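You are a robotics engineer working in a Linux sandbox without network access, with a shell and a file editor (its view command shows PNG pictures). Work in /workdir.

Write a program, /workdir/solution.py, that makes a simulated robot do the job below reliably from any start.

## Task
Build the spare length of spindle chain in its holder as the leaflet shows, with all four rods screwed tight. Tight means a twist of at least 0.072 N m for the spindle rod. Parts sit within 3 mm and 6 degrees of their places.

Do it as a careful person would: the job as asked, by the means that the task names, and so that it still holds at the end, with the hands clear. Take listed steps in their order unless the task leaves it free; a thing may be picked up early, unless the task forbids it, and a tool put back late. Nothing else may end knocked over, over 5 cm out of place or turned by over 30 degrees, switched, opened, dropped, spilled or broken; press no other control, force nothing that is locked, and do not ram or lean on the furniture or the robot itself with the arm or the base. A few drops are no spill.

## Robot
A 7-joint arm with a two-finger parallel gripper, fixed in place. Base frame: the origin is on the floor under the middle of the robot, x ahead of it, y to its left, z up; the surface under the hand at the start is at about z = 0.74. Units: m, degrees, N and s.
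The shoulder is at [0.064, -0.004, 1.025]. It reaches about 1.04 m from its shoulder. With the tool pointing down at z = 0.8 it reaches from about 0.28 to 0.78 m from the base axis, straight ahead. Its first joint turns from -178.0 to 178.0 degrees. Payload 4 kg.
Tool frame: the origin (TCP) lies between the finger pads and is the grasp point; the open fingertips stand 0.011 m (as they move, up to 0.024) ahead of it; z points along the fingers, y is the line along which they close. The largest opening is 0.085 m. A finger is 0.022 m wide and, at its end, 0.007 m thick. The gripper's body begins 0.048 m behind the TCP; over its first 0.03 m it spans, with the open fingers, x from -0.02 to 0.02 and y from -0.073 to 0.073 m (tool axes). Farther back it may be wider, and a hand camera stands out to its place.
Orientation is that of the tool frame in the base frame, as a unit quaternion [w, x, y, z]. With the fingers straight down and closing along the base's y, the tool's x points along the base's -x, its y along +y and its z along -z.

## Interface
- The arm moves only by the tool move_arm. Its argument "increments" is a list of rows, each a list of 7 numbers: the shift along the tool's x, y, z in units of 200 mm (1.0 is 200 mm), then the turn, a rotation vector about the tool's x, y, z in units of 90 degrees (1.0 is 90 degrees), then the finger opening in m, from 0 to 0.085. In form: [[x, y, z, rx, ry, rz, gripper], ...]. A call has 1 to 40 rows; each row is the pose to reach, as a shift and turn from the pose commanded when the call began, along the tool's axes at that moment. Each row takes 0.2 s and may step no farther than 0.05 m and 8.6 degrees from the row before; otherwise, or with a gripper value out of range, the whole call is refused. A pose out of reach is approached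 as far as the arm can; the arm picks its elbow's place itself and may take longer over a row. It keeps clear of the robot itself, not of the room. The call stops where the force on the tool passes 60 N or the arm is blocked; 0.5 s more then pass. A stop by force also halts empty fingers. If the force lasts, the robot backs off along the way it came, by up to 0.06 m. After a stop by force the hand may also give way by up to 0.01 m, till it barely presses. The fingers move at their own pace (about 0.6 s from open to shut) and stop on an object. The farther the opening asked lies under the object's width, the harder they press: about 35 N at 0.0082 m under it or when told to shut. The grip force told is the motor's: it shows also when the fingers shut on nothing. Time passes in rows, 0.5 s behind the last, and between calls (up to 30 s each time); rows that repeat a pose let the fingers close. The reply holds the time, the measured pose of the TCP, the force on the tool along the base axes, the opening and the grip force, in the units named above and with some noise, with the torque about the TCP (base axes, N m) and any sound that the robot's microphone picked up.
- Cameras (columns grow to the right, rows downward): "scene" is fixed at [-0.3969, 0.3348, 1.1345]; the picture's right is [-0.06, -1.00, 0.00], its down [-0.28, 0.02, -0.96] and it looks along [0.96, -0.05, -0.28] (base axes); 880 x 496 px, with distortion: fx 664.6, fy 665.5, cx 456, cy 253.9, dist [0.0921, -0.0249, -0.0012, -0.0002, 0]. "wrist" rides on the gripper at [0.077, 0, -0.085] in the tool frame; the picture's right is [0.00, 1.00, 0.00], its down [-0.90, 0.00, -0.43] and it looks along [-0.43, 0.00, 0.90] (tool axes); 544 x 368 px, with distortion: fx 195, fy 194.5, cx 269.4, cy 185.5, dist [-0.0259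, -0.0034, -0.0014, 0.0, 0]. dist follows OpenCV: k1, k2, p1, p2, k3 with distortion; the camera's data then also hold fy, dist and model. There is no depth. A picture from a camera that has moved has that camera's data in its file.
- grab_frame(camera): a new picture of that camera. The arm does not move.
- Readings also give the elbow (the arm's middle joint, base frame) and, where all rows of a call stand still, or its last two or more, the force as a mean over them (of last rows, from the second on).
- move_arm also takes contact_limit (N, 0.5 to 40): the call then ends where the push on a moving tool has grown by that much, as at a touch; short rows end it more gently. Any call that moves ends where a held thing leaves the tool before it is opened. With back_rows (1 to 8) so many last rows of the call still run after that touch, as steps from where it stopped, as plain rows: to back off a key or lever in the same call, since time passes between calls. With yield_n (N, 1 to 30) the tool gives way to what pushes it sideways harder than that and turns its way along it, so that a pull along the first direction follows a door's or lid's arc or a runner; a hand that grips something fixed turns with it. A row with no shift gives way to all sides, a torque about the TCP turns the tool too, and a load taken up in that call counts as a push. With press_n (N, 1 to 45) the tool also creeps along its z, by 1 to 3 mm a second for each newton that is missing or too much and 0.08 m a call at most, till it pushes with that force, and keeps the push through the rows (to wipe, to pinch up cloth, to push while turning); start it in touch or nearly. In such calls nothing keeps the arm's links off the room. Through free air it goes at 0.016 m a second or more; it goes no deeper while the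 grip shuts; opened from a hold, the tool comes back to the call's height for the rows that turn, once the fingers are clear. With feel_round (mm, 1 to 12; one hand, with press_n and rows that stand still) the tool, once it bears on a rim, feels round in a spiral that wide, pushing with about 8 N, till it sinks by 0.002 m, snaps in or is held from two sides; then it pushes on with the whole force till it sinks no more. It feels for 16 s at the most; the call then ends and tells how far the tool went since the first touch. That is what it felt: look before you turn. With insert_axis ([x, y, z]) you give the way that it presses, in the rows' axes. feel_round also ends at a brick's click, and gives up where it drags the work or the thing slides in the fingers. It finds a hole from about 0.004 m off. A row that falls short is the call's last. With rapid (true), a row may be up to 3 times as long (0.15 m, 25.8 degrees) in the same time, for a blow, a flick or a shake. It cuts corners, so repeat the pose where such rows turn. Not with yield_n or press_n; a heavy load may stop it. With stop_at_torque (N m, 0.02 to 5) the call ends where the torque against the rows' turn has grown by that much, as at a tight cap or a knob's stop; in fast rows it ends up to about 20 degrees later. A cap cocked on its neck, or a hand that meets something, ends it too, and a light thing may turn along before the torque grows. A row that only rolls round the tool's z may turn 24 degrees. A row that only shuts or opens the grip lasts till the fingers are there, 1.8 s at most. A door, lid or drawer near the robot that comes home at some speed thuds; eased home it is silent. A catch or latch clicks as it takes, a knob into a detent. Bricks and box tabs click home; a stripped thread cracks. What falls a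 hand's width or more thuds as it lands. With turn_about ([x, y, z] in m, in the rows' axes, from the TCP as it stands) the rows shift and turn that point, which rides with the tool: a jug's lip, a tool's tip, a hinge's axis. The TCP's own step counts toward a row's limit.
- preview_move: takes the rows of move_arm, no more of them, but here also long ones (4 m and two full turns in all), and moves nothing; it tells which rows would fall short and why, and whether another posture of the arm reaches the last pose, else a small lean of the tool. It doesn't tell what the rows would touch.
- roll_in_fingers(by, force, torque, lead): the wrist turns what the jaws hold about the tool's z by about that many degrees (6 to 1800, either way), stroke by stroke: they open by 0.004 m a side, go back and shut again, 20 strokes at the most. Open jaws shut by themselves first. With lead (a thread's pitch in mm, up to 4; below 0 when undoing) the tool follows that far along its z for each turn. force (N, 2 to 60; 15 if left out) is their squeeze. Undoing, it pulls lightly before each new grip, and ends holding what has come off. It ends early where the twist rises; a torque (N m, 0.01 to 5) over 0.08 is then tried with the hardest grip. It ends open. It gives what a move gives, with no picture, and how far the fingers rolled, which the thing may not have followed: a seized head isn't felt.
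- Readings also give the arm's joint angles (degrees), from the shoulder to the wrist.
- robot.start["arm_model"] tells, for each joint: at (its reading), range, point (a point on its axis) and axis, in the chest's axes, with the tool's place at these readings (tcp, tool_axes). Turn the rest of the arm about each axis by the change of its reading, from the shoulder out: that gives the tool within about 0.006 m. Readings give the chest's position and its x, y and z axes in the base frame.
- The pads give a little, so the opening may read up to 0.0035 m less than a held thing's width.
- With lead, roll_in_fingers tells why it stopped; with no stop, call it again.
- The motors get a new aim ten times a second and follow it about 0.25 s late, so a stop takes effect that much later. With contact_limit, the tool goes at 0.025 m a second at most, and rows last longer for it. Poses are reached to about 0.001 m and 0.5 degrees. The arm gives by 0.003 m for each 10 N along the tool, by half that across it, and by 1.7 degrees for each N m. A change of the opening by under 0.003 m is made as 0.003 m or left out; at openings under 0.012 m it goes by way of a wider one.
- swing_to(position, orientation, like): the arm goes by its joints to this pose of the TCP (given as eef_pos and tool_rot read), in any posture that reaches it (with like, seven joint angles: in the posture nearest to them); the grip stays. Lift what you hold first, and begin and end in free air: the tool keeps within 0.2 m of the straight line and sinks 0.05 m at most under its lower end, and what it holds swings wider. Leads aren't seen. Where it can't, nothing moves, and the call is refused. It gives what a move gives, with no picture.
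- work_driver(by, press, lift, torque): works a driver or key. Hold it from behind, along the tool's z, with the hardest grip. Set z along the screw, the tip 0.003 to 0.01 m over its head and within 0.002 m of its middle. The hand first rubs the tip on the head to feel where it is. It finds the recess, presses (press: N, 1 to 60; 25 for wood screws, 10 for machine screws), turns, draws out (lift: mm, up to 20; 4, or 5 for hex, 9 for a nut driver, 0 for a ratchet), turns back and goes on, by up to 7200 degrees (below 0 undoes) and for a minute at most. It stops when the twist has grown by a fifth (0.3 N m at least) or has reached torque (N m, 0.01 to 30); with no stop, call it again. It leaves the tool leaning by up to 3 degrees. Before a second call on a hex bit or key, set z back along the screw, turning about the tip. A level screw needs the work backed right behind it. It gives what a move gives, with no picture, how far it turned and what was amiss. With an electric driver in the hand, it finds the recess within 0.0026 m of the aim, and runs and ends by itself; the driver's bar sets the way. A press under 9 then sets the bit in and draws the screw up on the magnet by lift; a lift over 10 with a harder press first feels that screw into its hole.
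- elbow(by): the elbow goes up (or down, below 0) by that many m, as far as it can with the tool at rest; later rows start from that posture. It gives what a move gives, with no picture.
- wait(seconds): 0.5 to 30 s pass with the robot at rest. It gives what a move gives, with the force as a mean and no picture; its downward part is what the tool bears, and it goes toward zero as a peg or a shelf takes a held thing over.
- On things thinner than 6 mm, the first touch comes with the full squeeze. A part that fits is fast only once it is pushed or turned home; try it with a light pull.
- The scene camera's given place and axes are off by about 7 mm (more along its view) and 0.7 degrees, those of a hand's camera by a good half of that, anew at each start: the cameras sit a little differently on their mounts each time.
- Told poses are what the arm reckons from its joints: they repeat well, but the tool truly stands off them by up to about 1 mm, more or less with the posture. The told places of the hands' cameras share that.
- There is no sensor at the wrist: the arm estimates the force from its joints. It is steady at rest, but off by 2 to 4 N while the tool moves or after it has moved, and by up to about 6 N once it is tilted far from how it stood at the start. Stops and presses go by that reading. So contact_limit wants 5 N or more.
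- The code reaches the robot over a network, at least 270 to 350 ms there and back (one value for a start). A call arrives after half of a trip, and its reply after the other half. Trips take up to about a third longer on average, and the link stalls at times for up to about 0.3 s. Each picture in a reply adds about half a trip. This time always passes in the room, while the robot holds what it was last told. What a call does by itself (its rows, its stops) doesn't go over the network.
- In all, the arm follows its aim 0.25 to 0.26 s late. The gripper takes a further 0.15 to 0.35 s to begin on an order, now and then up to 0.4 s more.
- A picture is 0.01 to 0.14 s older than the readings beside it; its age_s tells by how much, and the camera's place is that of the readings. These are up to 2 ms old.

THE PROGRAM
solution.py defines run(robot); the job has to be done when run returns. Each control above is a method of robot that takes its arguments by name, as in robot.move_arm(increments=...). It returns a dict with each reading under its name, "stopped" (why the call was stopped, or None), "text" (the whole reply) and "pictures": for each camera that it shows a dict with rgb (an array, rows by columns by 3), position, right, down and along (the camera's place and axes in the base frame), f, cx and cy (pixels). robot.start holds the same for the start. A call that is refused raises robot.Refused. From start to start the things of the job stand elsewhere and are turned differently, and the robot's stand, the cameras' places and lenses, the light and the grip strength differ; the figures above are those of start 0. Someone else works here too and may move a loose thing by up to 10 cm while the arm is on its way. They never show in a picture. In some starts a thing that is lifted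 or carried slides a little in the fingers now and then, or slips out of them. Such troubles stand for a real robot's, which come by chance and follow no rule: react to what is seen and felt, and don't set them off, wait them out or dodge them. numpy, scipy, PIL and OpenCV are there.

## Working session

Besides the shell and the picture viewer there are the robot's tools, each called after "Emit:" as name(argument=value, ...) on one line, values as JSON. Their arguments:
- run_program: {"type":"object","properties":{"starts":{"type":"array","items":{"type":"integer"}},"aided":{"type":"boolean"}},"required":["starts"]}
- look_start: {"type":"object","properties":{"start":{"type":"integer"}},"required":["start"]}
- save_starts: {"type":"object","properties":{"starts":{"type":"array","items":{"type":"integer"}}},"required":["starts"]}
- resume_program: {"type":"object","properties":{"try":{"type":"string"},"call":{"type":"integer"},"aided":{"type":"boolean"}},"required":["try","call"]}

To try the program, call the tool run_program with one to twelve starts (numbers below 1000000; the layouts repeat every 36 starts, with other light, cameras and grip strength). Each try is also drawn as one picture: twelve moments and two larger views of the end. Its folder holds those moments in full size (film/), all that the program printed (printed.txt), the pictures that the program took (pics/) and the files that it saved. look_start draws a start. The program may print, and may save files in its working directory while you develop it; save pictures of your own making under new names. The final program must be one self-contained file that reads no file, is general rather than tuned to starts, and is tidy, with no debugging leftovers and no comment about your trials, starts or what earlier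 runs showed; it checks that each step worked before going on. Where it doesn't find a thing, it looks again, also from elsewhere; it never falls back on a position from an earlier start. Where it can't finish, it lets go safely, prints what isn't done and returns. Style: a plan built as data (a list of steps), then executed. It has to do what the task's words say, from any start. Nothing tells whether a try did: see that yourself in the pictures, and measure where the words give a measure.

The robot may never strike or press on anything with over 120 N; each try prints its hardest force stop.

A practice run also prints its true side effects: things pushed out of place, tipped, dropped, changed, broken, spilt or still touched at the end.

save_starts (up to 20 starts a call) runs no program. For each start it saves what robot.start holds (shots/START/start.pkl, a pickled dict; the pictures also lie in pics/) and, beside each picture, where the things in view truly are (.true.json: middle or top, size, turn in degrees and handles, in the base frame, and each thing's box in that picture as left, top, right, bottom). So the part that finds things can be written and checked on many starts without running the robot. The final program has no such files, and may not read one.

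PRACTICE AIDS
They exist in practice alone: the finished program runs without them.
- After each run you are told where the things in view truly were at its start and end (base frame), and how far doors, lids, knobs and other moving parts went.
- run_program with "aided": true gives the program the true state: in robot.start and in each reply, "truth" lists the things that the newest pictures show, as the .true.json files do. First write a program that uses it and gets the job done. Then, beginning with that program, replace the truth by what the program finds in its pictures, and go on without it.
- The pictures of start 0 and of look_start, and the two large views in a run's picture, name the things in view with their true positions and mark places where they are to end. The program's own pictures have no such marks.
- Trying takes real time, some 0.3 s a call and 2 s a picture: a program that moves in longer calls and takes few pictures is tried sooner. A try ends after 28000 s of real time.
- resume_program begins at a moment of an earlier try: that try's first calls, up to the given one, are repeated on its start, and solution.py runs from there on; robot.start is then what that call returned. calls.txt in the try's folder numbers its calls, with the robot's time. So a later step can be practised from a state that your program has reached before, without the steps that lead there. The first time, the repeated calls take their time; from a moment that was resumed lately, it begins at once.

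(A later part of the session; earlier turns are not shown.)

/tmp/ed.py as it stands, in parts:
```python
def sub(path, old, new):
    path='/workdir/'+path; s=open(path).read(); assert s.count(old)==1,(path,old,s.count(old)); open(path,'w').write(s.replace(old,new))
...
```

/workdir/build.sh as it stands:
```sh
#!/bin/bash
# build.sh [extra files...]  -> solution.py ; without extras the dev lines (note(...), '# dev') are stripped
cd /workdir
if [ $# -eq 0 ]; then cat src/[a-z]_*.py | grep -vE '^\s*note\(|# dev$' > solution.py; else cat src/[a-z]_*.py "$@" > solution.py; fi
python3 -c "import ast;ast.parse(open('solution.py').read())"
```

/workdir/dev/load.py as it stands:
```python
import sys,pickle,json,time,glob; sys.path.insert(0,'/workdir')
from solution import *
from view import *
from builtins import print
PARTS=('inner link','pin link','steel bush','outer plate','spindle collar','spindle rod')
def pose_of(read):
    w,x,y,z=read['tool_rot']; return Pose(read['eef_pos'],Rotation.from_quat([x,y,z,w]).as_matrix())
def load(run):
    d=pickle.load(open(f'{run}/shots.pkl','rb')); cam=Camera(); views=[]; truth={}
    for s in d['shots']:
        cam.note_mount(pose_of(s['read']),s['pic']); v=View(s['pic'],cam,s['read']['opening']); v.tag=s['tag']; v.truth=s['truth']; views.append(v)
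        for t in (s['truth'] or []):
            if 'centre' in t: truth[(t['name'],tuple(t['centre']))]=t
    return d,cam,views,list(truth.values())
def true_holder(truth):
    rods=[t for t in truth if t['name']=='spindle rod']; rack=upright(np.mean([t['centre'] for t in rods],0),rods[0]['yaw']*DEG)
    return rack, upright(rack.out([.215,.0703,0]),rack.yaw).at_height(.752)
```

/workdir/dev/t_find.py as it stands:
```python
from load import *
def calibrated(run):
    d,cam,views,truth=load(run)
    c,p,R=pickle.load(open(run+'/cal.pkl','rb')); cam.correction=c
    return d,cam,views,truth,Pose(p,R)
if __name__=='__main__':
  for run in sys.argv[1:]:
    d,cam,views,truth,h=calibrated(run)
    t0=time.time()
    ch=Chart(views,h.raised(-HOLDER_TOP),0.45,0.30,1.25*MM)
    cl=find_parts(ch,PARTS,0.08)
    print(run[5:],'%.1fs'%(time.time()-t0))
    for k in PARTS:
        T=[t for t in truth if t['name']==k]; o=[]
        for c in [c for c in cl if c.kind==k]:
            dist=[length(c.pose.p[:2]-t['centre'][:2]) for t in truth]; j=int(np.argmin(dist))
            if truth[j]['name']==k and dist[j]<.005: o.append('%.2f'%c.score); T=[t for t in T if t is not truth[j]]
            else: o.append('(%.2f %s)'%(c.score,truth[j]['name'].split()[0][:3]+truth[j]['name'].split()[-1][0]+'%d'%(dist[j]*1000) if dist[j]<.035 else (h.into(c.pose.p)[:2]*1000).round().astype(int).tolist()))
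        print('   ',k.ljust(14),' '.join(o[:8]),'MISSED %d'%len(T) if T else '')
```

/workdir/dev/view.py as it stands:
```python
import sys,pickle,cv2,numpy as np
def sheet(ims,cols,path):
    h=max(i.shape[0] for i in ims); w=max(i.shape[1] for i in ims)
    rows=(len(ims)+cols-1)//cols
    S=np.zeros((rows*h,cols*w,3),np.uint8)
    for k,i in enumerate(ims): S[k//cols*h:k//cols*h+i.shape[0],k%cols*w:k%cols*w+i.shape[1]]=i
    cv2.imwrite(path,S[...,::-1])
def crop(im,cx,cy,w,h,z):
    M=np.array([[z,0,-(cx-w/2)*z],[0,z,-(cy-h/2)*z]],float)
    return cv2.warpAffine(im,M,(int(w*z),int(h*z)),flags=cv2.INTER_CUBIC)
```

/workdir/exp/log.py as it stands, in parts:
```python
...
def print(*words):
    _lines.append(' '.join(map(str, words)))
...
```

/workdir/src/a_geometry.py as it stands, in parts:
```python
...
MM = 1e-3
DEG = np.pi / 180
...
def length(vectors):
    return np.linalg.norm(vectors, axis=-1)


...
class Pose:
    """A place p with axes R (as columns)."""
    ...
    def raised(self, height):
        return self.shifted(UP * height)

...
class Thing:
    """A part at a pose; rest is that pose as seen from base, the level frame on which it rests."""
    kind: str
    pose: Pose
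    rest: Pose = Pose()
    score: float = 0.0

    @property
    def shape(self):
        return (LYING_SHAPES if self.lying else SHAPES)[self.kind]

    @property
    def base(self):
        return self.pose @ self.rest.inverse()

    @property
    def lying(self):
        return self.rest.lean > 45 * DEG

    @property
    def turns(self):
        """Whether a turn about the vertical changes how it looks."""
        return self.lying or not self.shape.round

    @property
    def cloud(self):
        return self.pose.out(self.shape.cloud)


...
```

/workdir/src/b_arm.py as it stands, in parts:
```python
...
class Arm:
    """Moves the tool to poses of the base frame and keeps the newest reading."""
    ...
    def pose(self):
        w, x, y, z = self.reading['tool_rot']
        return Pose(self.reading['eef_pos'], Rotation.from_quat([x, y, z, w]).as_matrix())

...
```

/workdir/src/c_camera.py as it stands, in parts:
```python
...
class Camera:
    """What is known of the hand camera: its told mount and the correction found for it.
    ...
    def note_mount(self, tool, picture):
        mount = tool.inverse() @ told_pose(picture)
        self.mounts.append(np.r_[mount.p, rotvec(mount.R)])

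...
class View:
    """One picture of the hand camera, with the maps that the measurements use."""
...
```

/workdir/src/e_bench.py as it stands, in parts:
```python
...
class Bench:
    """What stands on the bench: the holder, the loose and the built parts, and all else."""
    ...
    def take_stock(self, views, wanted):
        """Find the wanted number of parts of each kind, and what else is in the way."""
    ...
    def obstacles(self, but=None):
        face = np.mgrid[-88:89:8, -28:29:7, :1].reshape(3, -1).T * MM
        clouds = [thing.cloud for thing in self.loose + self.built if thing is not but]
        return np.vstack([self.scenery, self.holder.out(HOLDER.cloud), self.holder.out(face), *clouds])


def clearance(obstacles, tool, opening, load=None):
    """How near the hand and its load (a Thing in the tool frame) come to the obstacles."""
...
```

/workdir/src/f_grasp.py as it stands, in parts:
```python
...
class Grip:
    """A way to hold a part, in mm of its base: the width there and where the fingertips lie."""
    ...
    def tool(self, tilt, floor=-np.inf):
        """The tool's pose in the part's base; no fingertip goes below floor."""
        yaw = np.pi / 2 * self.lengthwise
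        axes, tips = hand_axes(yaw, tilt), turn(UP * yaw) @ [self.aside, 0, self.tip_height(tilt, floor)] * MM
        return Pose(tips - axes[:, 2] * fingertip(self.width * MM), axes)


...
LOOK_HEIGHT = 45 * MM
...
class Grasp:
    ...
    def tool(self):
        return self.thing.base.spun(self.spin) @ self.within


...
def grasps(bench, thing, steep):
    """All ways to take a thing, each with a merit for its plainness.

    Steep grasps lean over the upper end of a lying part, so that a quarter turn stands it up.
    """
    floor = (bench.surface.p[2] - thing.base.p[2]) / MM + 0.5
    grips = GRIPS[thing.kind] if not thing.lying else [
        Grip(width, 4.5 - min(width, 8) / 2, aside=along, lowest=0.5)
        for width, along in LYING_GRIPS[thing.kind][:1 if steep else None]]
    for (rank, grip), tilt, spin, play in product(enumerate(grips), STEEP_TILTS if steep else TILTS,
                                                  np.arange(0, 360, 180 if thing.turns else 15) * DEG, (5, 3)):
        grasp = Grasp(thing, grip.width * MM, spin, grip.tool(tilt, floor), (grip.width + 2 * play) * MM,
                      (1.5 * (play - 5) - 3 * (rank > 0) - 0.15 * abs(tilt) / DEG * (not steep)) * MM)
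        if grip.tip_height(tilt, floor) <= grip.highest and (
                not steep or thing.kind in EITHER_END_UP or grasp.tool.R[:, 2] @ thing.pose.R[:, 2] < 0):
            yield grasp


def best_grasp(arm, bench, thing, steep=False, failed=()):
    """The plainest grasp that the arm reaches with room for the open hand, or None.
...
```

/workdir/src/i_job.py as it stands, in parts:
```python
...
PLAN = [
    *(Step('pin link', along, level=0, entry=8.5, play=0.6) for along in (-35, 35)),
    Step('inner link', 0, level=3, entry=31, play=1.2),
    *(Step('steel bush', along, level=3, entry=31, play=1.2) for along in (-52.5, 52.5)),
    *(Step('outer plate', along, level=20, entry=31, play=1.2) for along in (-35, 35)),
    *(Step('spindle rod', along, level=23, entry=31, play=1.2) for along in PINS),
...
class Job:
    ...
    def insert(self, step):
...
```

```bash
cd /workdir; cat src/i_*.py; cat exp/log.py exp/drops.py
```

```text
# ---------------------------------------------------------------- the job

@dataclass(frozen=True)
class Step:
    """Put a part on the holder's axis; in mm from the middle of the holder's top face."""
    kind: str
    along: float
    level: float    # where the part's underside ends
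    entry: float    # the top of the rails, pins or rod that it has to find
    play: float     # how far off it may be and still go in

    def __str__(self):
        return f'{self.kind} at {self.along:+g} mm'

    @property
    def seat(self):
        return Pose([self.along * MM, 0, self.level * MM])

    @property
    def rise(self):
        return (self.entry - self.level) * MM


PINS = (-52.5, -17.5, 17.5, 52.5)
PLAN = [
    *(Step('pin link', along, level=0, entry=8.5, play=0.6) for along in (-35, 35)),
    Step('inner link', 0, level=3, entry=31, play=1.2),
    *(Step('steel bush', along, level=3, entry=31, play=1.2) for along in (-52.5, 52.5)),
    *(Step('outer plate', along, level=20, entry=31, play=1.2) for along in (-35, 35)),
    *(Step('spindle rod', along, level=23, entry=31, play=1.2) for along in PINS),
    *(Step('spindle collar', along, level=123, entry=156, play=2.2) for along in PINS),
]
ATTEMPTS = 8
HOVER = 14 * MM
HOME, PAD_GIVE = 2 * MM, 0.7 * MM
SNUG_TWIST, TIGHT_TWIST = 0.06, 0.12    # N m; the leaflet's tight is 0.072
PROBES = np.array([(0, 0)] + [(radius * np.cos(angle), radius * np.sin(angle)) for radius, count in ((1.3, 6), (2.5, 12))
                              for angle in np.arange(count) * 2 * np.pi / count])


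class Job:
    """Carries the plan out, checks each step and goes on from what it finds after any trouble."""

    def __init__(self, robot):
        self.robot, self.arm = robot, Arm(robot)
        self.eyes = Eyes(robot, self.arm)
        self.bench = self.hands = None
        self.to_do, self.placed = list(PLAN), False

    # ------------------------------------------------------------ knowing the bench

    def wanted(self):
        return Counter(step.kind for step in self.to_do)

    def get_bearings(self, attempt):
        self.eyes.camera.correction = np.zeros(9)
        holder, first = self.eyes.find_holder()
        far = self.eyes.survey(holder, SURVEY + WIDER_SURVEY * (attempt > 0))
        near = [first] + self.eyes.circle(holder)
        holder, match = calibrate(self.eyes.camera, near, far, holder)
        if match < 0.75:
            raise Trouble('the camera could not be calibrated on the holder')
        self.bench = Bench(holder, far[:len(SURVEY)])
        self.bench.take_stock(near + far, self.wanted())
        self.hands = Hands(self.arm, self.eyes, self.bench)

    def holder_in(self, views):
        """The holder's pose as these views have it, which cancels most of what arm and camera err."""
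        load = self.hands.load
        hiders = self.bench.built + ([Thing(load.kind, views[0].tool @ load.pose)] if load else [])
        holder, match = fit(views, HOLDER, self.bench.holder, (1, 1, 0, 0, 0, 0.3), hiders=hiders)
        note('holder', self.bench.holder.inverse() @ holder, match)
        return holder if match > 0.5 else self.bench.holder

    # ------------------------------------------------------------ putting a part in

    def best_seat(self, step):
        """The held part's seat, spun so that the arm reaches it with room for the hand, or None."""
        arm, load, obstacles, options = self.arm, self.hands.load, self.bench.obstacles(), []
        for spin in np.arange(0, 360, 180 if load.turns else 45):
            seat = step.seat.spun(spin * DEG)
            tool = self.bench.holder @ seat @ load.pose.inverse()
            if arm.reaches(tool) and arm.reaches(tool.raised(step.rise + HOVER)):
                room = clearance(obstacles, tool.raised(min(step.rise, 12 * MM)), arm.opening + 2 * LET_GO)
                options.append((min(room, 3 * MM) // MM, spin % 180 == 0, -abs(arm.twist(tool)), seat))
        return max(options, key=lambda option: option[:3])[3] if options else None

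    def insert(self, step):
        hands = self.hands
        seat = self.best_seat(step)
        if not seat:
            hands.pick(hands.plan_grasp(hands.put_down()))
            raise Trouble('the arm did not reach the seat with that grasp')
        hover = (self.bench.holder @ seat @ hands.load.pose.inverse()).raised(step.rise + HOVER)
        if step.kind == 'spindle rod':
            self.catch_thread(step, seat, hover)
        else:
            hands.travel(hover)
            view = self.eyes.look()
            hands.measure_load(view, (1, 0.4, 0.3, 0.5, 1, 2), ((0, 2, 0.5),))
            target = self.holder_in([view]) @ seat
            (self.lay_in_pocket if step.kind == 'pin link' else self.slip_on)(step, target)
        self.placed = True
        hands.release()

    def lay_in_pocket(self, step, target):
        """Land between the rails, then slide off the middle block or the end wall into the pocket."""
        arm, goal = self.arm, target @ self.hands.load.pose.inverse()
        outward = level(target.p - self.bench.holder.p) * MM
        self.probe(goal.raised(step.rise).shifted(-0.5 * outward), step.rise + 5 * MM, 3 * MM, step.play)
        for push in (2, -2, 3):
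            if arm.pose.p[2] > goal.p[2] + 1 * MM:
                aside = goal.shifted(push * outward)
                arm.move(aside.at_height(arm.pose.p[2] + 0.5 * MM), aside.raised(-1 * MM), goal.raised(-1 * MM),
                         step=0.5 * MM)
                note('slid', goal.inverse() @ self.arm.pose, self.arm.reading['ft_force'])

    def slip_on(self, step, target):
        """Lower the part on its pins as far as the fingers have room; from there it slides home."""
        arm, goal, obstacles = self.arm, target @ self.hands.load.pose.inverse(), self.bench.obstacles()
        depth = next(depth for depth in np.arange(step.rise - 0.5 * MM, 0, -0.5 * MM)
                     if depth <= max(5 * MM, step.rise - 15 * MM)
                     or clearance(obstacles, goal.raised(step.rise - depth), arm.opening + 2 * LET_GO) > 1 * MM)
        self.probe(goal.raised(step.rise), depth, min(depth - 1.5 * MM, 6 * MM), step.play)

    def catch_thread(self, step, seat, hover):
        """Touch the pin's tip beside the rod's bore; a rod that has caught the thread sits lower."""
        arm, hands, load = self.arm, self.hands, self.hands.load
        back = -level(hover.R[:, 0])
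        hands.travel(hover.shifted(back * 14 * MM))
        view = self.eyes.look()
        hands.measure_load(view, (0.3, 0.3, 0, 0.5, 3, 0), ((4, 6, 0.4),))
        tip = (self.holder_in([view]) @ seat).raised(step.rise)
        beside = (tip @ load.pose.inverse()).shifted(back * 4.5 * MM)
        arm.settle(beside.raised(8 * MM))
        if not arm.lower(arm.aim.at_height(beside.p[2] - 8 * MM)) or arm.pose.p[2] < beside.p[2] - 5 * MM:
            raise Trouble('the rod missed its pin')
        note('tip', beside.inverse() @ arm.pose)
        load.pose = arm.pose.inverse() @ (arm.pose @ load.pose).at_height(tip.p[2])
        view = self.eyes.look()
        hands.measure_load(view, (0.3, 0.3, 0, 0.5, 2, 0), ((4, 2, 0.25),))
        arm.go(arm.aim.raised(4 * MM))
        entry = (self.holder_in([view]) @ seat @ load.pose.inverse()).raised(step.rise)
        self.probe(entry, 8 * MM, 1.2 * MM, step.play)

    def probe(self, entry, depth, enough, play):
        """Lower the part by depth from its entry, there and round about, until it sinks enough."""
        arm = self.arm
        for x, y in PROBES * play * MM:
            arm.settle(entry.shifted(self.bench.holder.R @ [x, y, 1.5 * MM]))
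            touched = arm.lower(arm.aim.at_height(entry.p[2] - depth))
            note('probe', x / MM, y / MM, touched, entry.inverse() @ arm.pose)
            if entry.p[2] - arm.pose.p[2] > enough:
                return
            arm.go(arm.aim.at_height(entry.p[2] + 4 * MM))
        raise Trouble(f'the {self.hands.load.kind} did not go in')

    # ------------------------------------------------------------ screwing a rod

    def take_rod(self, rod, grip):
        """Put the open fingers round an upright rod, with the last joint wound back."""
        arm = self.arm
        tool = min((rod.spun(spin) @ grip.tool(0) for spin in (0, np.pi)), key=lambda pose: abs(arm.twist(pose)))
        arm.grip = (grip.width + 8) * MM
        if length((arm.aim.p - tool.p)[:2]) > 30 * MM:
            self.hands.travel(tool.raised(LOOK_HEIGHT))
        arm.go(arm.aim.at_height(max(arm.aim.p[2], tool.p[2] + 12 * MM)), tool.raised(12 * MM))
        arm.settle(tool)

    def roll(self, calls, **options):
        """Turn the rod in with the fingers until the twist rises to the torque."""
        for _ in range(calls):
            self.arm.take(self.robot.roll_in_fingers(lead=1, **options))
            self.arm.grip, text = self.arm.opening, self.arm.reading['text']
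            note('roll', self.arm.pose.p, self.arm.reading['joint angles'][6], [l for l in text.split('\n') if 'stop' in l or 'rolled' in l])
            if 'twist at the wrist rose' in text:
                return True
            if 'hold nothing' in text:
                raise Trouble('the rod is not between the fingers')
        return False

    def screw(self, step):
        rod = self.bench.holder @ step.seat
        self.take_rod(rod.raised(5.5 * MM), SPIGOT)
        self.roll(4, by=1800, force=15, torque=SNUG_TWIST)
        self.take_rod(rod, SHAFT)
        if not self.roll(3, by=120, force=30, torque=TIGHT_TWIST):
            raise Trouble('the rod did not come tight')

    # ------------------------------------------------------------ checking and going on

    def press_home(self, step):
        """Press on the top of the step's part; how much too high that lies (below 0: nothing is there)."""
        arm, grip, obstacles = self.arm, PRESSES[step.kind], self.bench.obstacles()
        tool = max((self.bench.holder @ step.seat.spun(spin) @ grip.tool(0) for spin in (0, np.pi)), key=lambda pose: (
            arm.reaches(pose), clearance(obstacles, pose.raised(AMPLE), grip.width * MM) > 5 * MM, -abs(arm.twist(pose))))
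        arm.go(arm.aim.raised(LOOK_HEIGHT))
        arm.grip = grip.width * MM
        self.hands.travel(tool.raised(step.rise + HOVER))
        arm.settle(tool.raised(step.rise + 5 * MM))
        arm.lower(arm.aim.at_height(tool.p[2] - 7 * MM))
        excess = arm.pose.p[2] + PAD_GIVE - tool.p[2]
        note('press', tool.inverse() @ arm.pose, arm.stopped, arm.opening)
        arm.go(arm.aim.at_height(tool.p[2] + step.rise + HOVER))
        return excess

    def confirm(self, step):
        """Make sure that the part is home; one that is caught on the way is taken again."""
        excess = self.press_home(step)
        thing = Thing(step.kind, (self.bench.holder @ step.seat).raised(excess))
        if excess < -HOME:
            raise Trouble(f'the {step.kind} is not in its place')
        if excess > HOME:
            if step.kind != 'spindle rod':
                self.bench.loose.append(thing)
                self.hands.pick(self.hands.plan_grasp(thing))
                self.placed = False
            raise Trouble(f'the {step.kind} is not home')
        self.bench.built.append(thing)

    def recover(self, step, attempt):
        """Get clear; take a part that will not go in afresh, or look where the parts now are."""
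        arm, hands, bench = self.arm, self.hands, self.bench
        if not hands.load:
            bench.note_mishap(step.kind, arm.pose.p)
        arm.move(arm.aim.raised(LOOK_HEIGHT))
        arm.straighten()
        if hands.load:
            if attempt % 2 == 0:
                hands.put_down()
            return
        bench.take_stock(self.eyes.survey(bench.holder, SURVEY + WIDER_SURVEY * (attempt % 2 == 0)), self.wanted())
        missing = bench.count(step.kind) < self.wanted()[step.kind]
        note('stock', Counter(thing.kind + ' lying' * int(thing.lying) for thing in bench.loose))
        self.placed = missing and self.press_home(step) > -HOME

    def do(self, step, attempt):
        note('STEP', step)
        if attempt:
            self.recover(step, attempt)
        if not self.placed:
            if not self.hands.load:
                self.hands.fetch(step.kind)
            self.insert(step)
        if step.kind == 'spindle rod':
            self.screw(step)
        self.confirm(step)
        self.to_do.remove(step)
        self.placed = False

    def get_clear(self, attempt):
        if self.hands and self.hands.load:
            self.arm.move(self.arm.aim.raised(LOOK_HEIGHT))
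            self.hands.put_down()
        self.arm.move(self.arm.aim.raised(LOOK_HEIGHT))

    def persist(self, name, action, attempts=ATTEMPTS):
        """Try an action until it goes through; true if it did."""
        for attempt in range(attempts):
            try:
                action(attempt)
                return True
            except (Trouble, self.robot.Refused) as trouble:
                print(f'{name}: {trouble}')
                if isinstance(trouble, Slip):
                    self.hands.load, self.placed = None, False
        return False


def run(robot):
    job = Job(robot)
    if job.persist('finding the holder', job.get_bearings, 3):
        for step in PLAN:
            if not job.persist(step, partial(job.do, step)):
                break
    job.persist('getting clear', job.get_clear, 2)
    print('Not done: ' + ', '.join(map(str, job.to_do)) if job.to_do else 'The chain is built and its rods are tight.')


import pickle, traceback
_run = run
_print, _lines, _state = print, [], {}
def print(*words):
    _lines.append(' '.join(map(str, words)))
class Logged:
    def __init__(s, robot): s.r, s.start, s.Refused, s.shots, s.last, s.n, s.tag = robot, robot.start, robot.Refused, [], robot.start, 0, ''
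    def __getattr__(s, name):
        def call(**kw):
            r = _state.get('hook', lambda s, name, kw: getattr(s.r, name)(**kw))(s, name, kw); s.n += 1
            if name == 'grab_frame' and len(s.shots) < 260:
                load = s.job.hands and s.job.hands.load
                s.shots.append(dict(tag=s.tag, n=s.n, pic=r['pictures'][kw['camera']], truth=r.get('truth'), load=load and (load.kind, load.pose.p, load.pose.R),
                                    read={k: v for k, v in s.last.items() if k not in ('pictures', 'truth')}))
            elif 'eef_pos' in r:
                s.last = r
                if r['stopped'] and ('contact_limit' not in kw or 'left' in r['stopped']) and name == 'move_arm' or 'sound' in r['text'] or 'reach' in r['text'] or name == 'swing_to':
                    print('  !', s.n, name, r['stopped'], [l for l in r['text'].split('\n') if 'sound' in l or 'reach' in l], r['joint angles'])
            return r
        return call
def note(*words):
    robot = _state['robot']
    if words[0] == 'STEP': robot.tag = str(words[1])
    def f(w):
        if isinstance(w, Pose): return '[%s|%s]' % (' '.join('%.1f' % v for v in w.p / MM), ' '.join('%.1f' % v for v in rotvec(w.R) / DEG))
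        return '%.4g' % w if isinstance(w, float) else str(w)
    print('' if words[0] == 'STEP' else '  ', robot.n, *map(f, words))
_init = Job.__init__
def _init2(self, robot):
    _init(self, robot); robot.job = self
Job.__init__ = _init2
def run(robot):
    r = _state['robot'] = Logged(robot)
    try:
        _state.get('main', _run)(r)
    except Exception:
        print(traceback.format_exc()[-900:].replace('\n ', '\n'))
    job = r.job
    pickle.dump(dict(shots=r.shots, start=robot.start), open('shots.pkl', 'wb'))
    if job.bench:
        h = job.bench.holder
        pickle.dump((job.eyes.camera.correction, h.p, h.R), open('cal.pkl', 'wb'))
    open('log.txt', 'w').write('\n'.join(_lines) + '\n')
    _print('\n'.join([l[:120] for l in _lines if l[:1] not in ' '][-12:]))

def true_things(robot, kind):
    return [(t['centre'], t['yaw'], t['tilt']) for t in robot.seen.values() if t['name'] == kind]
def _hook(s, name, kw):
    r = getattr(s.r, name)(**kw)
    if name == 'grab_frame':
        s.seen.update({(t['name'], tuple(t['centre'])): t for t in r.get('truth') or [] if 'centre' in t})
    return r
def drop_main(robot):
    robot.seen = {}
    job = Job(robot)
    job.persist('bearings', job.get_bearings, 3)
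    arm, hands, bench = job.arm, job.hands, job.bench
    rng = np.random.default_rng(int(abs(bench.holder.p[0]) * 1e6))
    for kind in ('steel bush', 'spindle collar', 'inner link', 'pin link', 'outer plate', 'spindle rod', 'spindle rod'):
        step = [s for s in PLAN if s.kind == kind][0]
        note('STEP', kind)
        try:
            hands.fetch(kind)
            seat = job.best_seat(step) or step.seat
            hover = (bench.holder @ seat @ hands.load.pose.inverse()).raised(step.rise + HOVER)
            poses = [arm.aim]
            for goal in route(arm, bench.obstacles(), hover, hands.load):
                poses += arm.way(poses[-1], goal, 0.02)
            outside = [i for i, p in enumerate(poses) if (abs(bench.holder.into((p @ hands.load.pose).p)[:2]) > HOLDER_HALF + 0.025).any()]
            at = poses[max(1, int(rng.choice(outside[len(outside) // 2:] or [1])))]
            arm.go(*poses[1:poses.index(at) + 1])
            if kind != 'outer plate' and kind != 'spindle rod':
                arm.move(at.raised(0.02))
                arm.move(arm.aim.nudged([0, 0, 0, *( (50 * DEG, 0) if kind == 'inner link' else (0, 50 * DEG)), 0]))
            elif kind == 'spindle rod':
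                arm.move(arm.aim.nudged([0, 0, 0, 0, rng.choice([-8, 8]) * DEG, 0]))
            where = (arm.pose @ hands.load.pose).p
            hands.release(6 * MM)
            robot.wait(seconds=1)
            arm.move(Pose(arm.aim.p + UP * 0.03, at.R))
        except Trouble as trouble:
            print('set-up failed', kind, trouble); continue
        def again(attempt):
            robot.seen = {}
            before = [t.pose.p for t in bench.loose]
            job.recover(step, attempt + 1)
            note('dropped at', np.round(where, 3), 'true', true_things(robot, kind))
            note('found', [(np.round(t.pose.out([0, 0, t.shape.cloud[:, 2].max() / 2]), 3).tolist(), bool(t.lying), round(t.score, 2)) for t in bench.loose if t.kind == kind])
            if not hands.load:
                if sum(t.kind == kind for t in bench.loose) < job.wanted()[kind]:
                    raise Trouble('not found')
                for thing in [t for t in bench.loose if t.kind == kind and t.lying]:
                    hands.stand_up(thing)
                thing = bench.loose[-1] if bench.loose[-1].kind == kind and bench.loose[-1].score == 0 else min((t for t in bench.loose if t.kind == kind), key=lambda t: length((t.pose.p - where)[:2]))
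                hands.pick(hands.plan_grasp(thing))
            hands.put_down()
        print(kind, 'RECOVERED' if job.persist(kind, again, 3) else 'LOST')
_state['main'], _state['hook'] = drop_main, _hook
```

```bash
cd /workdir; cat dev/t_grasp.py; echo ------; cat dev/t_drop.py; echo ------; cat dev/t_rod.py; echo -----; cat dev/base.py; cat /tmp/ed.py; ls runs
```

```text
from t_find import *
B=[pickle.load(open(r+'/bench.pkl','rb')) for r in sorted(glob.glob('runs/01[12]_start*'))]
for i in range(36):
    s=pickle.load(open(f'shots/{i}/start.pkl','rb'))
    class R: start=s
    arm=Arm(R); th={}
    for c in ('scene','wrist'):
        for t in json.load(open(f'shots/{i}/pics/000_{c}.true.json'))['things']: th[(t['name'],tuple(t['centre']))]=t
    th=[t for t in th.values() if t['name'] in PARTS]
    rack,h=true_holder(th)
    if rack.p@rack.R[:,1]>0: pass
    own=glob.glob(f'runs/01[12]_start{i}/bench.pkl')
    if own: b=pickle.load(open(own[0],'rb'))
    else:
        b=Bench(h); b.loose=[Thing(t['name'],upright([*t['centre'][:2],t['foot_top_z'][0]],t['yaw']*DEG)) for t in th]
        b.scenery=rack.at_height(.74).out(Shape(Prism(0,0,31,hx=93,hy=14)).cloud)
    o=[];t0=time.time()
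    for k in ('pin link','inner link','steel bush','outer plate','spindle rod','spindle collar'):
        while any(t.kind==k for t in b.loose):
            G=[best_grasp(arm,b,t) for t in b.loose if t.kind==k]
            if None in G: o.append(k+' UNREACHABLE'); b.loose=[t for t in b.loose if t.kind!=k]; break
            g=max(G,key=lambda g:g.merit-0.01*length(g.thing.pose.p-h.p)); 
            ob=b.obstacles(but=g.thing); room=clearance(ob[ob[:,2]>g.thing.pose.p[2]+MM],g.tool,g.opening)
            tilt=round(np.arcsin(g.tool.R[2,0])/DEG)
            if room<5*MM or tilt or GRIPS[k].index(g.grip): o.append('%s:g%d t%d r%.0f'%(k.split()[1][:3] if k[0]=='s' else k[:3],GRIPS[k].index(g.grip),tilt,room/MM))
            b.loose.remove(g.thing)
            if k=='spindle rod': b.built.append(Thing(k,h@Pose([(len(b.built)-1.5)*.035,0,.023])))
    print(i,'own' if own else '','r%.2f'%length(h.p[:2]),' | '.join(o),'%.0fs'%(time.time()-t0),flush=True)
------
from t_rod import *
import re,itertools
def groups(run):
    r=glob.glob(f'runs/{run}*')[0]
    d=pickle.load(open(r+'/shots.pkl','rb')); c,p,R=pickle.load(open(r+'/cal.pkl','rb')); cam=Camera(); cam.correction=c
    for s in d['shots']: cam.note_mount(pose_of(s['read']),s['pic'])
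    def V(ss): return [View(s['pic'],cam,s['read']['opening']) for s in ss]
    first=[s for s in d['shots'] if s['tag']=='']
    yield Pose(p,R),V(first),V(first[1:-5])
    for tag,g in itertools.groupby([s for s in d['shots'] if s['tag']],key=lambda s:(s['tag'],s['read']['opening']>.083 and s['read']['eef_pos'][2]>.93)):
        g=list(g)
        if tag[1] and len(g)>=8:
            for gg in ([g] if len(g)==8 else [g[:8]] if len(g)==23 else []):
                yield tag[0].split(' at')[0],gg[-1]['n'],V(gg),{(t['name'],tuple(t['centre'])):t for s in gg for t in s['truth'] if t['name'] in PARTS}.values()
def centre(t): return t.pose.out([0,0,t.shape.cloud[:,2].max()/2])
if __name__=='__main__':
  for run in sys.argv[1].split(','):
    G=groups(run); h,allv,far=next(G); b=Bench(h,far); drops=[(int(m[1]),np.array(m[2].split(),float)) for m in re.finditer(r'(\d+) dropped at \[(.*?)\]',open(glob.glob(f'runs/{run}*')[0]+'/log.txt').read())]
    for kind,n,views,truth in G:
        if sys.argv[2:] and str(n) not in sys.argv[2:]: continue
        t0=time.time(); at=min(drops,key=lambda d:abs(d[0]-n))[1]
        C=sorted(dropped_parts(views,far,kind,upright(at).at_height(b.surface.p[2])),key=lambda t:-t.score)
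        print(run,n,kind,len(views),'%.0fs'%(time.time()-t0),[(t['centre'],t['tilt']) for t in truth if t['name']==kind and (t['tilt']>3 or kind=='outer plate')])
        shown=[]
        for t in C:
            e=min([(length(centre(t)-q['centre'])/MM,q['tilt']) for q in truth if q['name']==kind] or [(99,0)])
            pass
            if len(shown)<5 and (e[0]<15 or all(footprint_gap(t.cloud,o.cloud).min()>2*MM for o in shown)):
                shown.append(t); print('    %.2f'%t.score,np.round(centre(t),3),'tilt %.0f'%(np.arccos(t.pose.R[2,2])/DEG),'lift %.1f'%((t.base.p[2]-b.surface.p[2])/MM),'err %.1f'%e[0])
------
from load import *
def draw(view, shape, pose, cx=270, cy=190, w=90, h=120, z=5, **k):
    im=crop(view.rgb,cx,cy,w,h,z); c=Contour(view,shape,pose,**k)
    for p in c.pixels(pose):
        q=((p-[cx-w/2,cy-h/2])*z); cv2.circle(im,(int(q[0]),int(q[1])),1,(255,60,60),-1)
    return im
def open_run(run):
    run=glob.glob(f'runs/{run}*')[0]
    d,cam,views,truth=load(run); c,p,R=pickle.load(open(run+'/cal.pkl','rb')); cam.correction=c
    for v,s in zip(views,d['shots']): v.n=s['n']; v.load=s['load'] and Thing(s['load'][0],Pose(*s['load'][1:])); v.read=s['read']
    return views,Pose(p,R)
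if __name__=='__main__':
    ims=[]
    for run,n in (('016_start6',308),('016_start6',268),('016_start6',274),('016_start13',295)):
        views,holder=open_run(run); v=[v for v in views if v.n==n][0]; tool=v.tool; load_=v.load
        frame = Pose(tool.out([0, 0, fingertip(v.opening) - 8 * MM]), hand_axes(np.arctan2(tool.R[0, 1], -tool.R[1, 1])))
        before=tool@load_.pose
        pose,m=fit([v],load_.shape,before,(0.3, 0.3, 0, 0.5, 3, 0), ((4, 6, 0.4),),frame)
        print(m, rotvec((frame.inverse()@pose@before.inverse()@frame).R)/DEG)
        ims+=[draw(v,load_.shape,before),draw(v,load_.shape,pose)]
    sheet(ims,4,'pics/a.png')
-----
import pickle, time
import numpy as np
from scipy.spatial.transform import Rotation as Rot
def quat_mat(q): return Rot.from_quat([q[1],q[2],q[3],q[0]]).as_matrix()
def down(yaw,tilt=0.):
    c,s=np.cos(np.radians(yaw)),np.sin(np.radians(yaw))
    R=np.array([[c,s,0],[s,-c,0],[0,0,-1.]])
    return R@Rot.from_euler('y',tilt,degrees=True).as_matrix()
def tip(w): return .011+np.sqrt(.0575**2-(w/2-.0055)**2)-.044
class Arm:
    def __init__(s,robot):
        s.r=robot; s.last=robot.start; s.grip=float(min(.085,robot.start['opening'])); s.shots=[]
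        s.sync()
    def sync(s):
        s.p=np.array(s.last['eef_pos']); s.R=quat_mat(s.last['tool_rot'])
    def log(s,tag,p=None):
        L=s.last; e=np.array(L['eef_pos'])-(s.p if p is None else p)
        extra=[l for l in L['text'].split('\n') if not l.startswith(('time_s','eef_pos','tool_rot','ft_force','torque:','opening','finger_force','joint','elbow','chest'))]
        print(tag,L['eef_pos'],'err',(e*1000).round(1),'F',L['ft_force'],'T',L['torque'],'op',L['opening'],L['finger_force'],'j7',L['joint angles'][6],'t',L['time_s'],*extra)
    def go(s,p,R=None,grip=None,step=.045,hold=0,tag='go',**kw):
        R=s.R if R is None else R
        if grip is not None: s.grip=grip
        d=s.R.T@(np.array(p)-s.p); w=Rot.from_matrix(s.R.T@R).as_rotvec()
        n=int(max(1,np.ceil(np.linalg.norm(d)/step),np.ceil(np.degrees(np.linalg.norm(w))/8.4)))
        rows=[[*(d*k/n/.2),*(w*k/n/(np.pi/2)),s.grip] for k in list(range(1,n+1))+[n]*hold]
        s.last=s.r.move_arm(increments=[[float(x) for x in r] for r in rows],**kw)
        s.p=np.array(p,float); s.R=R
        if tag: s.log(tag)
        if s.last['stopped'] or np.linalg.norm(np.array(s.last['eef_pos'])-s.p)>.002: s.sync()
        return s.last
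    def settle(s,p,R,tol=.0004):
        p=np.array(p); s.go(p,R,tag=None)
        for k in range(5):
            e=p-s.last['eef_pos']
            if np.linalg.norm(e[:2])<tol and abs(e[2])<.0006: break
            s.go(s.p+.8*e,tag=None)
        s.log('settle%d'%k,p)
    def snap(s,cam='wrist',tag=''):
        r=s.r.grab_frame(camera=cam); r['read']=s.last; r['tag']=tag; s.shots.append(r); return r
    def save(s): pickle.dump(s.shots,open('shots.pkl','wb'))
def sub(path, old, new):
    path='/workdir/'+path; s=open(path).read(); assert s.count(old)==1,(path,old,s.count(old)); open(path,'w').write(s.replace(old,new))
def between(path, a, b, new):
    path='/workdir/'+path; s=open(path).read(); i=s.index(a); j=s.index(b,i) if b else len(s); open(path,'w').write(s[:i]+new+s[j:])
003_start0
004_start0
004_start6
005_start0
006_start0
007_start0
008_start0
009_start0
010_start0
011_start1
012_start10
012_start13
012_start15
012_start17
012_start2
012_start21
012_start22
012_start28
012_start3
012_start33
012_start5
012_start8
013_start1
014_start1
015_start1
015_start6
016_start1
016_start13
016_start2
016_start6
017_start11
017_start12
017_start14
017_start16
017_start18
017_start19
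017_start20
017_start4
017_start7
017_start9
018_start12
019_start12
019_start16
019_start18
019_start19
019_start4
019_start9
020_start11
020_start7
```

```bash
cd /workdir; cat dev/t_grasp2.py; echo ------; cat dev/t_bench.py; echo; cat dev/load.py; ls shots | head -50; cat runs/020_start7/log.txt | cut -c1-200 | head -70
```

```text
from t_find import *
B=[pickle.load(open(r+'/bench.pkl','rb')) for r in sorted(glob.glob('runs/01[12]_start*'))]
ims=[]
for i in (2,24,11,13,33,34,21,16):
    s=pickle.load(open(f'shots/{i}/start.pkl','rb'))
    class R: start=s
    arm=Arm(R); th={}
    for c in ('scene','wrist'):
        for t in json.load(open(f'shots/{i}/pics/000_{c}.true.json'))['things']: th[(t['name'],tuple(t['centre']))]=t
    th=[t for t in th.values() if t['name'] in PARTS]
    rack,h=true_holder(th)
    if rack.p@rack.R[:,1]>0: pass
    own=glob.glob(f'runs/01[12]_start{i}/bench.pkl')
    if own: b=pickle.load(open(own[0],'rb'))
    else:
        b=Bench(h); b.loose=[Thing(t['name'],upright([*t['centre'][:2],t['foot_top_z'][0]],t['yaw']*DEG)) for t in th]
        b.scenery=rack.at_height(.74).out(Shape(Prism(0,0,31,hx=93,hy=14)).cloud)
    o=[];t0=time.time()
    for k in ('pin link','inner link','steel bush','outer plate','spindle rod','spindle collar'):
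        while any(t.kind==k for t in b.loose):
            G=[best_grasp(arm,b,t) for t in b.loose if t.kind==k]
            if None in G: o.append(k+' UNREACHABLE'); b.loose=[t for t in b.loose if t.kind!=k]; break
            g=max(G,key=lambda g:g.merit-0.01*length(g.thing.pose.p-h.p)); 
            ob=b.obstacles(but=g.thing); room=clearance(ob[ob[:,2]>g.thing.pose.p[2]+MM],g.tool,g.opening)
            tilt=round(np.arcsin(g.tool.R[2,0])/DEG)
            if room<5*MM or tilt or GRIPS[k].index(g.grip): o.append('%s:g%d t%d r%.0f'%(k.split()[1][:3] if k[0]=='s' else k[:3],GRIPS[k].index(g.grip),tilt,room/MM))
            if room<4.5*MM:
                im=np.zeros((330,330,3),np.uint8); F=upright(g.thing.pose.p,h.yaw); P=b.obstacles(); P=P[np.argsort(P[:,2])]
                for x,y,z in F.into(P): cv2.circle(im,(int(165+x*1500),int(165-y*1500)),1,[int(c) for c in cv2.applyColorMap(np.uint8([[min(255,40+max(z,0)*3000)]]),cv2.COLORMAP_JET)[0,0][::-1]],-1)
                for lo,hi in hand_boxes(g.opening):
                    C=np.array([[x,y,z] for x in (lo[0],hi[0]) for y in (lo[1],hi[1]) for z in (lo[2],hi[2])]); Q=F.into(g.tool.out(C))
                    if Q[:,2].min()<.17: cv2.polylines(im,[cv2.convexHull((np.c_[165+Q[:,0]*1500,165-Q[:,1]*1500]).astype(np.int32))],True,(255,255,255) if Q[:,2].min()<.03 else (90,90,90))
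                cv2.putText(im,'%d %s'%(i,o[-1]),(5,15),0,.5,(255,255,0)); ims.append(im)
            b.loose.remove(g.thing)
            if k=='spindle rod': b.built.append(Thing(k,h@Pose([(len(b.built)-1.5)*.035,0,.023])))
    print(i,'own' if own else '','r%.2f'%length(h.p[:2]),' | '.join(o),'%.0fs'%(time.time()-t0),flush=True)
sheet(ims,5,'pics/a.png')
------
from t_find import *
WANT=Counter({'pin link':2,'inner link':1,'steel bush':2,'outer plate':2,'spindle rod':4,'spindle collar':4})
ims=[]
for run in sys.argv[2:]:
    d,cam,views,truth,h=calibrated(run)
    t0=time.time(); b=Bench(h); b.take_stock(views,WANT)
    bad=[t.kind for t in b.loose if min(length(t.pose.p[:2]-u['centre'][:2]) for u in truth if u['name']==t.kind)>.004]
    print(run,len(b.loose),bad,len(b.scenery),'%.1f'%(time.time()-t0),flush=True)
    pickle.dump(b,open(run+'/bench.pkl','wb'))
    im=np.zeros((400,560,3),np.uint8)
    P=b.obstacles(); P=P[np.argsort(P[:,2])]; L=b.surface.into(P)
    if h.R[:,1]@h.p<0: L=L*[-1,-1,1]
    for x,y,z in L: cv2.circle(im,(int(280+x*500),int(220-y*500)),1,[int(c) for c in cv2.applyColorMap(np.uint8([[min(255,40+z*1500)]]),cv2.COLORMAP_JET)[0,0][::-1]],-1)
    ims.append(im)
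sheet(ims,3,'pics/%s.png'%sys.argv[1])

import sys,pickle,json,time,glob; sys.path.insert(0,'/workdir')
from solution import *
from view import *
from builtins import print
PARTS=('inner link','pin link','steel bush','outer plate','spindle collar','spindle rod')
def pose_of(read):
    w,x,y,z=read['tool_rot']; return Pose(read['eef_pos'],Rotation.from_quat([x,y,z,w]).as_matrix())
def load(run):
    d=pickle.load(open(f'{run}/shots.pkl','rb')); cam=Camera(); views=[]; truth={}
    for s in d['shots']:
        cam.note_mount(pose_of(s['read']),s['pic']); v=View(s['pic'],cam,s['read']['opening']); v.tag=s['tag']; v.truth=s['truth']; views.append(v)
        for t in (s['truth'] or []):
            if 'centre' in t: truth[(t['name'],tuple(t['centre']))]=t
    return d,cam,views,list(truth.values())
def true_holder(truth):
    rods=[t for t in truth if t['name']=='spindle rod']; rack=upright(np.mean([t['centre'] for t in rods],0),rods[0]['yaw']*DEG)
    return rack, upright(rack.out([.215,.0703,0]),rack.yaw).at_height(.752)
0
1
10
11
12
13
14
15
16
17
18
19
2
20
21
22
23
24
25
26
27
28
29
3
30
31
32
33
34
35
4
5
6
7
8
9
 29 STEP steel bush
   31 look [-1.0 0.5 0.0|0.0 0.0 0.0] 0.001866 13 0 12 -6
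set-up failed steel bush the steel bush is no longer where it was
 31 STEP spindle collar
   33 look [0.2 -0.3 0.0|0.0 0.0 0.0] 0.9854 20 0 12 2
   38 reach False [-0.3 0.3 0.8|0.0 -0.1 -0.0] 0.6139
   39 grip 0.0196 32.4
   40 load [-0.4 -0.1 -0.0|-0.0 0.0 0.0] 0.9576
   64 stock Counter({'spindle rod': 4, 'spindle collar': 3, 'pin link': 2, 'outer plate': 2, 'steel bush': 2, 'inner link': 1, 'spindle collar lying': 1})
   64 dropped at [0.522 0.456 0.953] true [([0.558, 0.366, 0.749], -155.0, 90), ([0.654, 0.083, 0.751], 58.0, 0), ([0.202, 0.351, 0.751], -111.0, 0), ([0.517, 0.019, 0.751], -45.0, 0)]
   64 found [([0.201, 0.351, 0.751], False, np.float64(0.94)), ([0.654, 0.083, 0.751], False, np.float64(0.93)), ([0.517, 0.019, 0.751], False, np.float64(0.9)), ([0.557, 0.367, 0.75], True, np.float6
   66 look [0.4 0.0 0.3|0.0 -1.3 -0.0] 0.6328 20 55 9 -102
   71 reach True [-1.4 0.3 -0.2|-0.1 0.1 -0.1] 0.3521
   73 grip 0.0188 31.7
   76 put [0.51813667 0.46956115 0.77063832] [-0.5 0.1 -1.2|-0.1 0.1 -0.1] 35 -76
   81 look [0.5 -0.4 0.0|0.0 0.0 0.0] 0.9855 20 0 12 -2
   83 reach False [0.1 -0.1 -0.2|-0.0 0.1 0.2] 0.6139
   84 grip 0.0199 31.7
   85 load [-0.4 -0.1 0.0|0.0 -0.0 0.0] 0.9796
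   88 put [0.50695642 0.47644372 0.77220032] [0.6 -0.2 0.2|-0.0 -0.0 0.0] 0 -2
spindle collar RECOVERED
 91 STEP inner link
   93 look [-0.8 -0.1 0.0|0.0 0.0 -0.2] 0.8767 14 0 11 50
   98 reach False [-0.8 -0.3 0.5|0.1 -0.1 -0.1] 0.349
   99 grip 0.0137 32.1
   100 load [-0.3 -0.2 0.0|-0.0 -0.0 -0.0] 0.8677
   125 stock Counter({'spindle collar': 4, 'spindle rod': 4, 'pin link': 2, 'outer plate': 2, 'steel bush': 2, 'inner link': 1})
   125 dropped at [0.283 0.436 0.827] true [([0.227, 0.444, 0.748], 34.0, 0)]
   125 found [([0.227, 0.445, 0.748], False, np.float64(0.83))]
   127 look [-0.7 -0.4 0.0|0.0 0.0 0.1] 0.8646 14 0 12 -36
   132 reach False [-0.8 -0.2 0.3|0.0 0.0 0.1] 0.349
   133 grip 0.0137 31.7
   134 load [-0.0 -0.0 0.0|0.0 -0.0 -0.1] 0.8014
   137 put [0.32499002 0.33984042 0.76560001] [0.1 0.0 0.0|0.0 -0.1 0.1] 0 -7
inner link RECOVERED
 140 STEP pin link
   142 look [0.1 0.5 0.0|0.0 0.0 1.9] 0.9455 41 0 11 -66
   147 reach False [-0.2 0.6 0.8|0.2 -0.1 -0.1] 1.599
   148 grip 0.0409 31.8
   149 load [0.0 0.2 0.0|-0.0 0.0 0.5] 0.9118
   174 stock Counter({'spindle collar': 4, 'spindle rod': 4, 'outer plate': 2, 'steel bush': 2, 'inner link': 1, 'pin link': 1, 'pin link lying': 1})
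   174 dropped at [0.42  0.35  0.818] true [([0.424, 0.327, 0.755], -11.0, 0), ([0.436, 0.347, 0.757], 90.0, 81)]
   174 found [([0.424, 0.328, 0.755], False, np.float64(0.65)), ([0.778, 0.136, 0.745], True, np.float64(0.37))]
   176 look [-5.3 -0.7 -4.2|-0.0 8.3 -1.4] 0.2641 41 10 10 -47
pin link: the pin link is no longer where it was
   208 stock Counter({'spindle collar': 4, 'spindle rod': 4, 'pin link': 2, 'steel bush': 2, 'outer plate': 2, 'inner link': 1})
   208 dropped at [0.42  0.35  0.818] true [([0.424, 0.327, 0.755], -11.0, 0), ([0.436, 0.347, 0.757], 90.0, 81)]
   208 found [([0.424, 0.328, 0.755], False, np.float64(0.69)), ([0.972, 0.242, 0.755], False, np.float64(0.35))]
   210 look [-0.1 -1.0 0.0|0.0 0.0 0.2] 0.7763 41 10 3 38
   215 reach False [0.2 -0.1 0.1|-0.1 0.2 0.1] 1.575
   216 grip 0.0409 32.4
   217 load [-0.1 -0.1 -0.0|0.0 0.0 0.9] 0.6308
   220 put [0.37954933 0.28122633 0.77650051] [0.3 -0.1 -0.0|0.0 -0.3 -0.3] 10 4
pin link RECOVERED
 223 STEP outer plate
   225 look [0.1 -0.7 0.0|0.0 0.0 -0.1] 0.8178 49 0 12 -16
   230 reach False [-0.2 -0.4 0.1|0.0 -0.1 0.0] 2.018
   231 grip 0.0492 31.9
   232 load [-0.7 -0.2 0.0|0.0 -0.0 -1.0] 0.7113
   255 stock Counter({'spindle collar': 4, 'spindle rod': 4, 'outer plate': 2, 'steel bush': 2, 'pin link': 1, 'inner link': 1, 'pin link lying': 1})
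   255 dropped at [0.357 0.521 0.798] true [([0.399, 0.502, 0.741], 133.0, 0), ([0.377, 0.561, 0.754], -40.0, 0)]
   255 found [([0.377, 0.562, 0.754], False, np.float64(0.71)), ([-0.008, 0.447, 0.741], False, np.float64(0.27))]
   257 look [0.4 -1.0 0.0|0.0 0.0 0.1] 0.8606 49 0 12 -11
   262 reach False [0.9 0.5 0.7|0.2 0.1 -0.1] 2.018
   263 grip 0.0492 31.7
   264 load [0.0 -0.0 0.0|-0.0 -0.0 0.3] 0.7106
   267 put [0.28080426 0.40902432 0.75560162] [0.3 -0.3 -5.4|-0.2 0.2 0.2] 0 -1
outer plate RECOVERED
 270 STEP spindle rod
   272 look [-0.3 -0.4 0.0|0.0 0.0 0.0] 0.951 6 0 12 -3
```

```bash
cd /workdir; python3 - <<'E'
import sys; sys.path.insert(0,'/tmp')
from ed import *
sub('src/f_grasp.py','Grip(width, 4.5 - min(width, 8) / 2, aside=along, lowest=0.5)','Grip(width, 1, aside=along, lowest=0.5)')
sub('src/a_geometry.py','    score: float = 0.0\n','    score: float = 1.0\n')
E
./build.sh exp/log.py
cat > dev/t_stock.py <<'E'
from t_rod import *
WANT=Counter(s.kind for s in PLAN)
for run in sys.argv[1:]:
    r=glob.glob(f'runs/{run}')[0]
    d=pickle.load(open(r+'/shots.pkl','rb')); c,p,R=pickle.load(open(r+'/cal.pkl','rb')); cam=Camera(); cam.correction=c; h=Pose(p,R)
    for s in d['shots']: cam.note_mount(pose_of(s['read']),s['pic'])
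    first=[s for s in d['shots'] if s['tag']=='']; views=[View(s['pic'],cam,s['read']['opening']) for s in first]
    truth=list({(t['name'],tuple(t['centre'])):t for s in first for t in s['truth'] or [] if t['name'] in PARTS}.values())
    t0=time.time(); b=Bench(h,views[1:9]); b.take_stock(views,WANT); t1=time.time()-t0
    bad=[(t.kind,round(t.score,2)) for t in b.loose if truth and min(length(t.pose.p[:2]-u['centre'][:2]) for u in truth if u['name']==t.kind)>.004]
    class R: start=d['start']
    arm=Arm(R); o=[]; low=min(t.score for t in b.loose); n=len(b.loose)
    for step in PLAN:
        k=step.kind
        G=[g for g in (best_grasp(arm,b,t) for t in b.loose if t.kind==k) if g]
        if not G: o.append(k+' NONE'); continue
        g=max(G,key=lambda g:g.merit-0.02*length(g.thing.pose.p-h.p))
        ob=b.obstacles(but=g.thing); ob=ob[ob[:,2]>g.thing.pose.p[2]+MM]; room=min(clearance(ob,g.tool.raised(z),g.opening) for z in (0,LOOK_HEIGHT))
        if room<4*MM: o.append('%s w%.0f t%.0f r%.1f'%(k,g.width/MM,g.tool.lean/DEG,room/MM))
        b.loose.remove(g.thing); b.built.append(Thing(k,h@step.seat))
    print(run,n,'low %.2f'%low,bad,'%.0fs'%t1,o,flush=True)
E
cd dev; ls -la runs | head -3; (python3 t_stock.py 016_start1 016_start2 016_start6 016_start13 017_start11 017_start14 017_start20 017_start7 > /tmp/a.txt 2>&1 &  python3 t_stock.py 019_start12 019_start16 019_start18 019_start19 019_start4 019_start9 > /tmp/b.txt 2>&1; wait); cat /tmp/a.txt /tmp/b.txt
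```

```text
lrwxrwxrwx 1 agent agent 7 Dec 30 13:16 runs -> ../runs
016_start1 15 low 0.64 [] 23s []
016_start2 15 low 0.47 [] 22s ['inner link w49 t10 r1.7', 'spindle collar NONE']
016_start6 15 low 0.62 [] 22s []
016_start13 15 low 0.63 [] 22s []
017_start11 15 low 0.59 [] 23s ['inner link w49 t0 r2.2']
017_start14 15 low 0.55 [] 21s ['pin link w41 t10 r3.4', 'pin link w41 t18 r1.4']
017_start20 15 low 0.59 [] 22s []
017_start7 15 low 0.59 [] 22s []
019_start12 15 low 0.45 [] 22s []
019_start16 15 low 0.62 [] 23s ['spindle collar w20 t20 r2.2']
019_start18 15 low 0.51 [] 22s []
019_start19 15 low 0.60 [] 22s ['pin link w41 t32 r3.3']
019_start4 15 low 0.60 [] 21s ['spindle collar w20 t10 r2.6']
019_start9 15 low 0.57 [] 22s []
```

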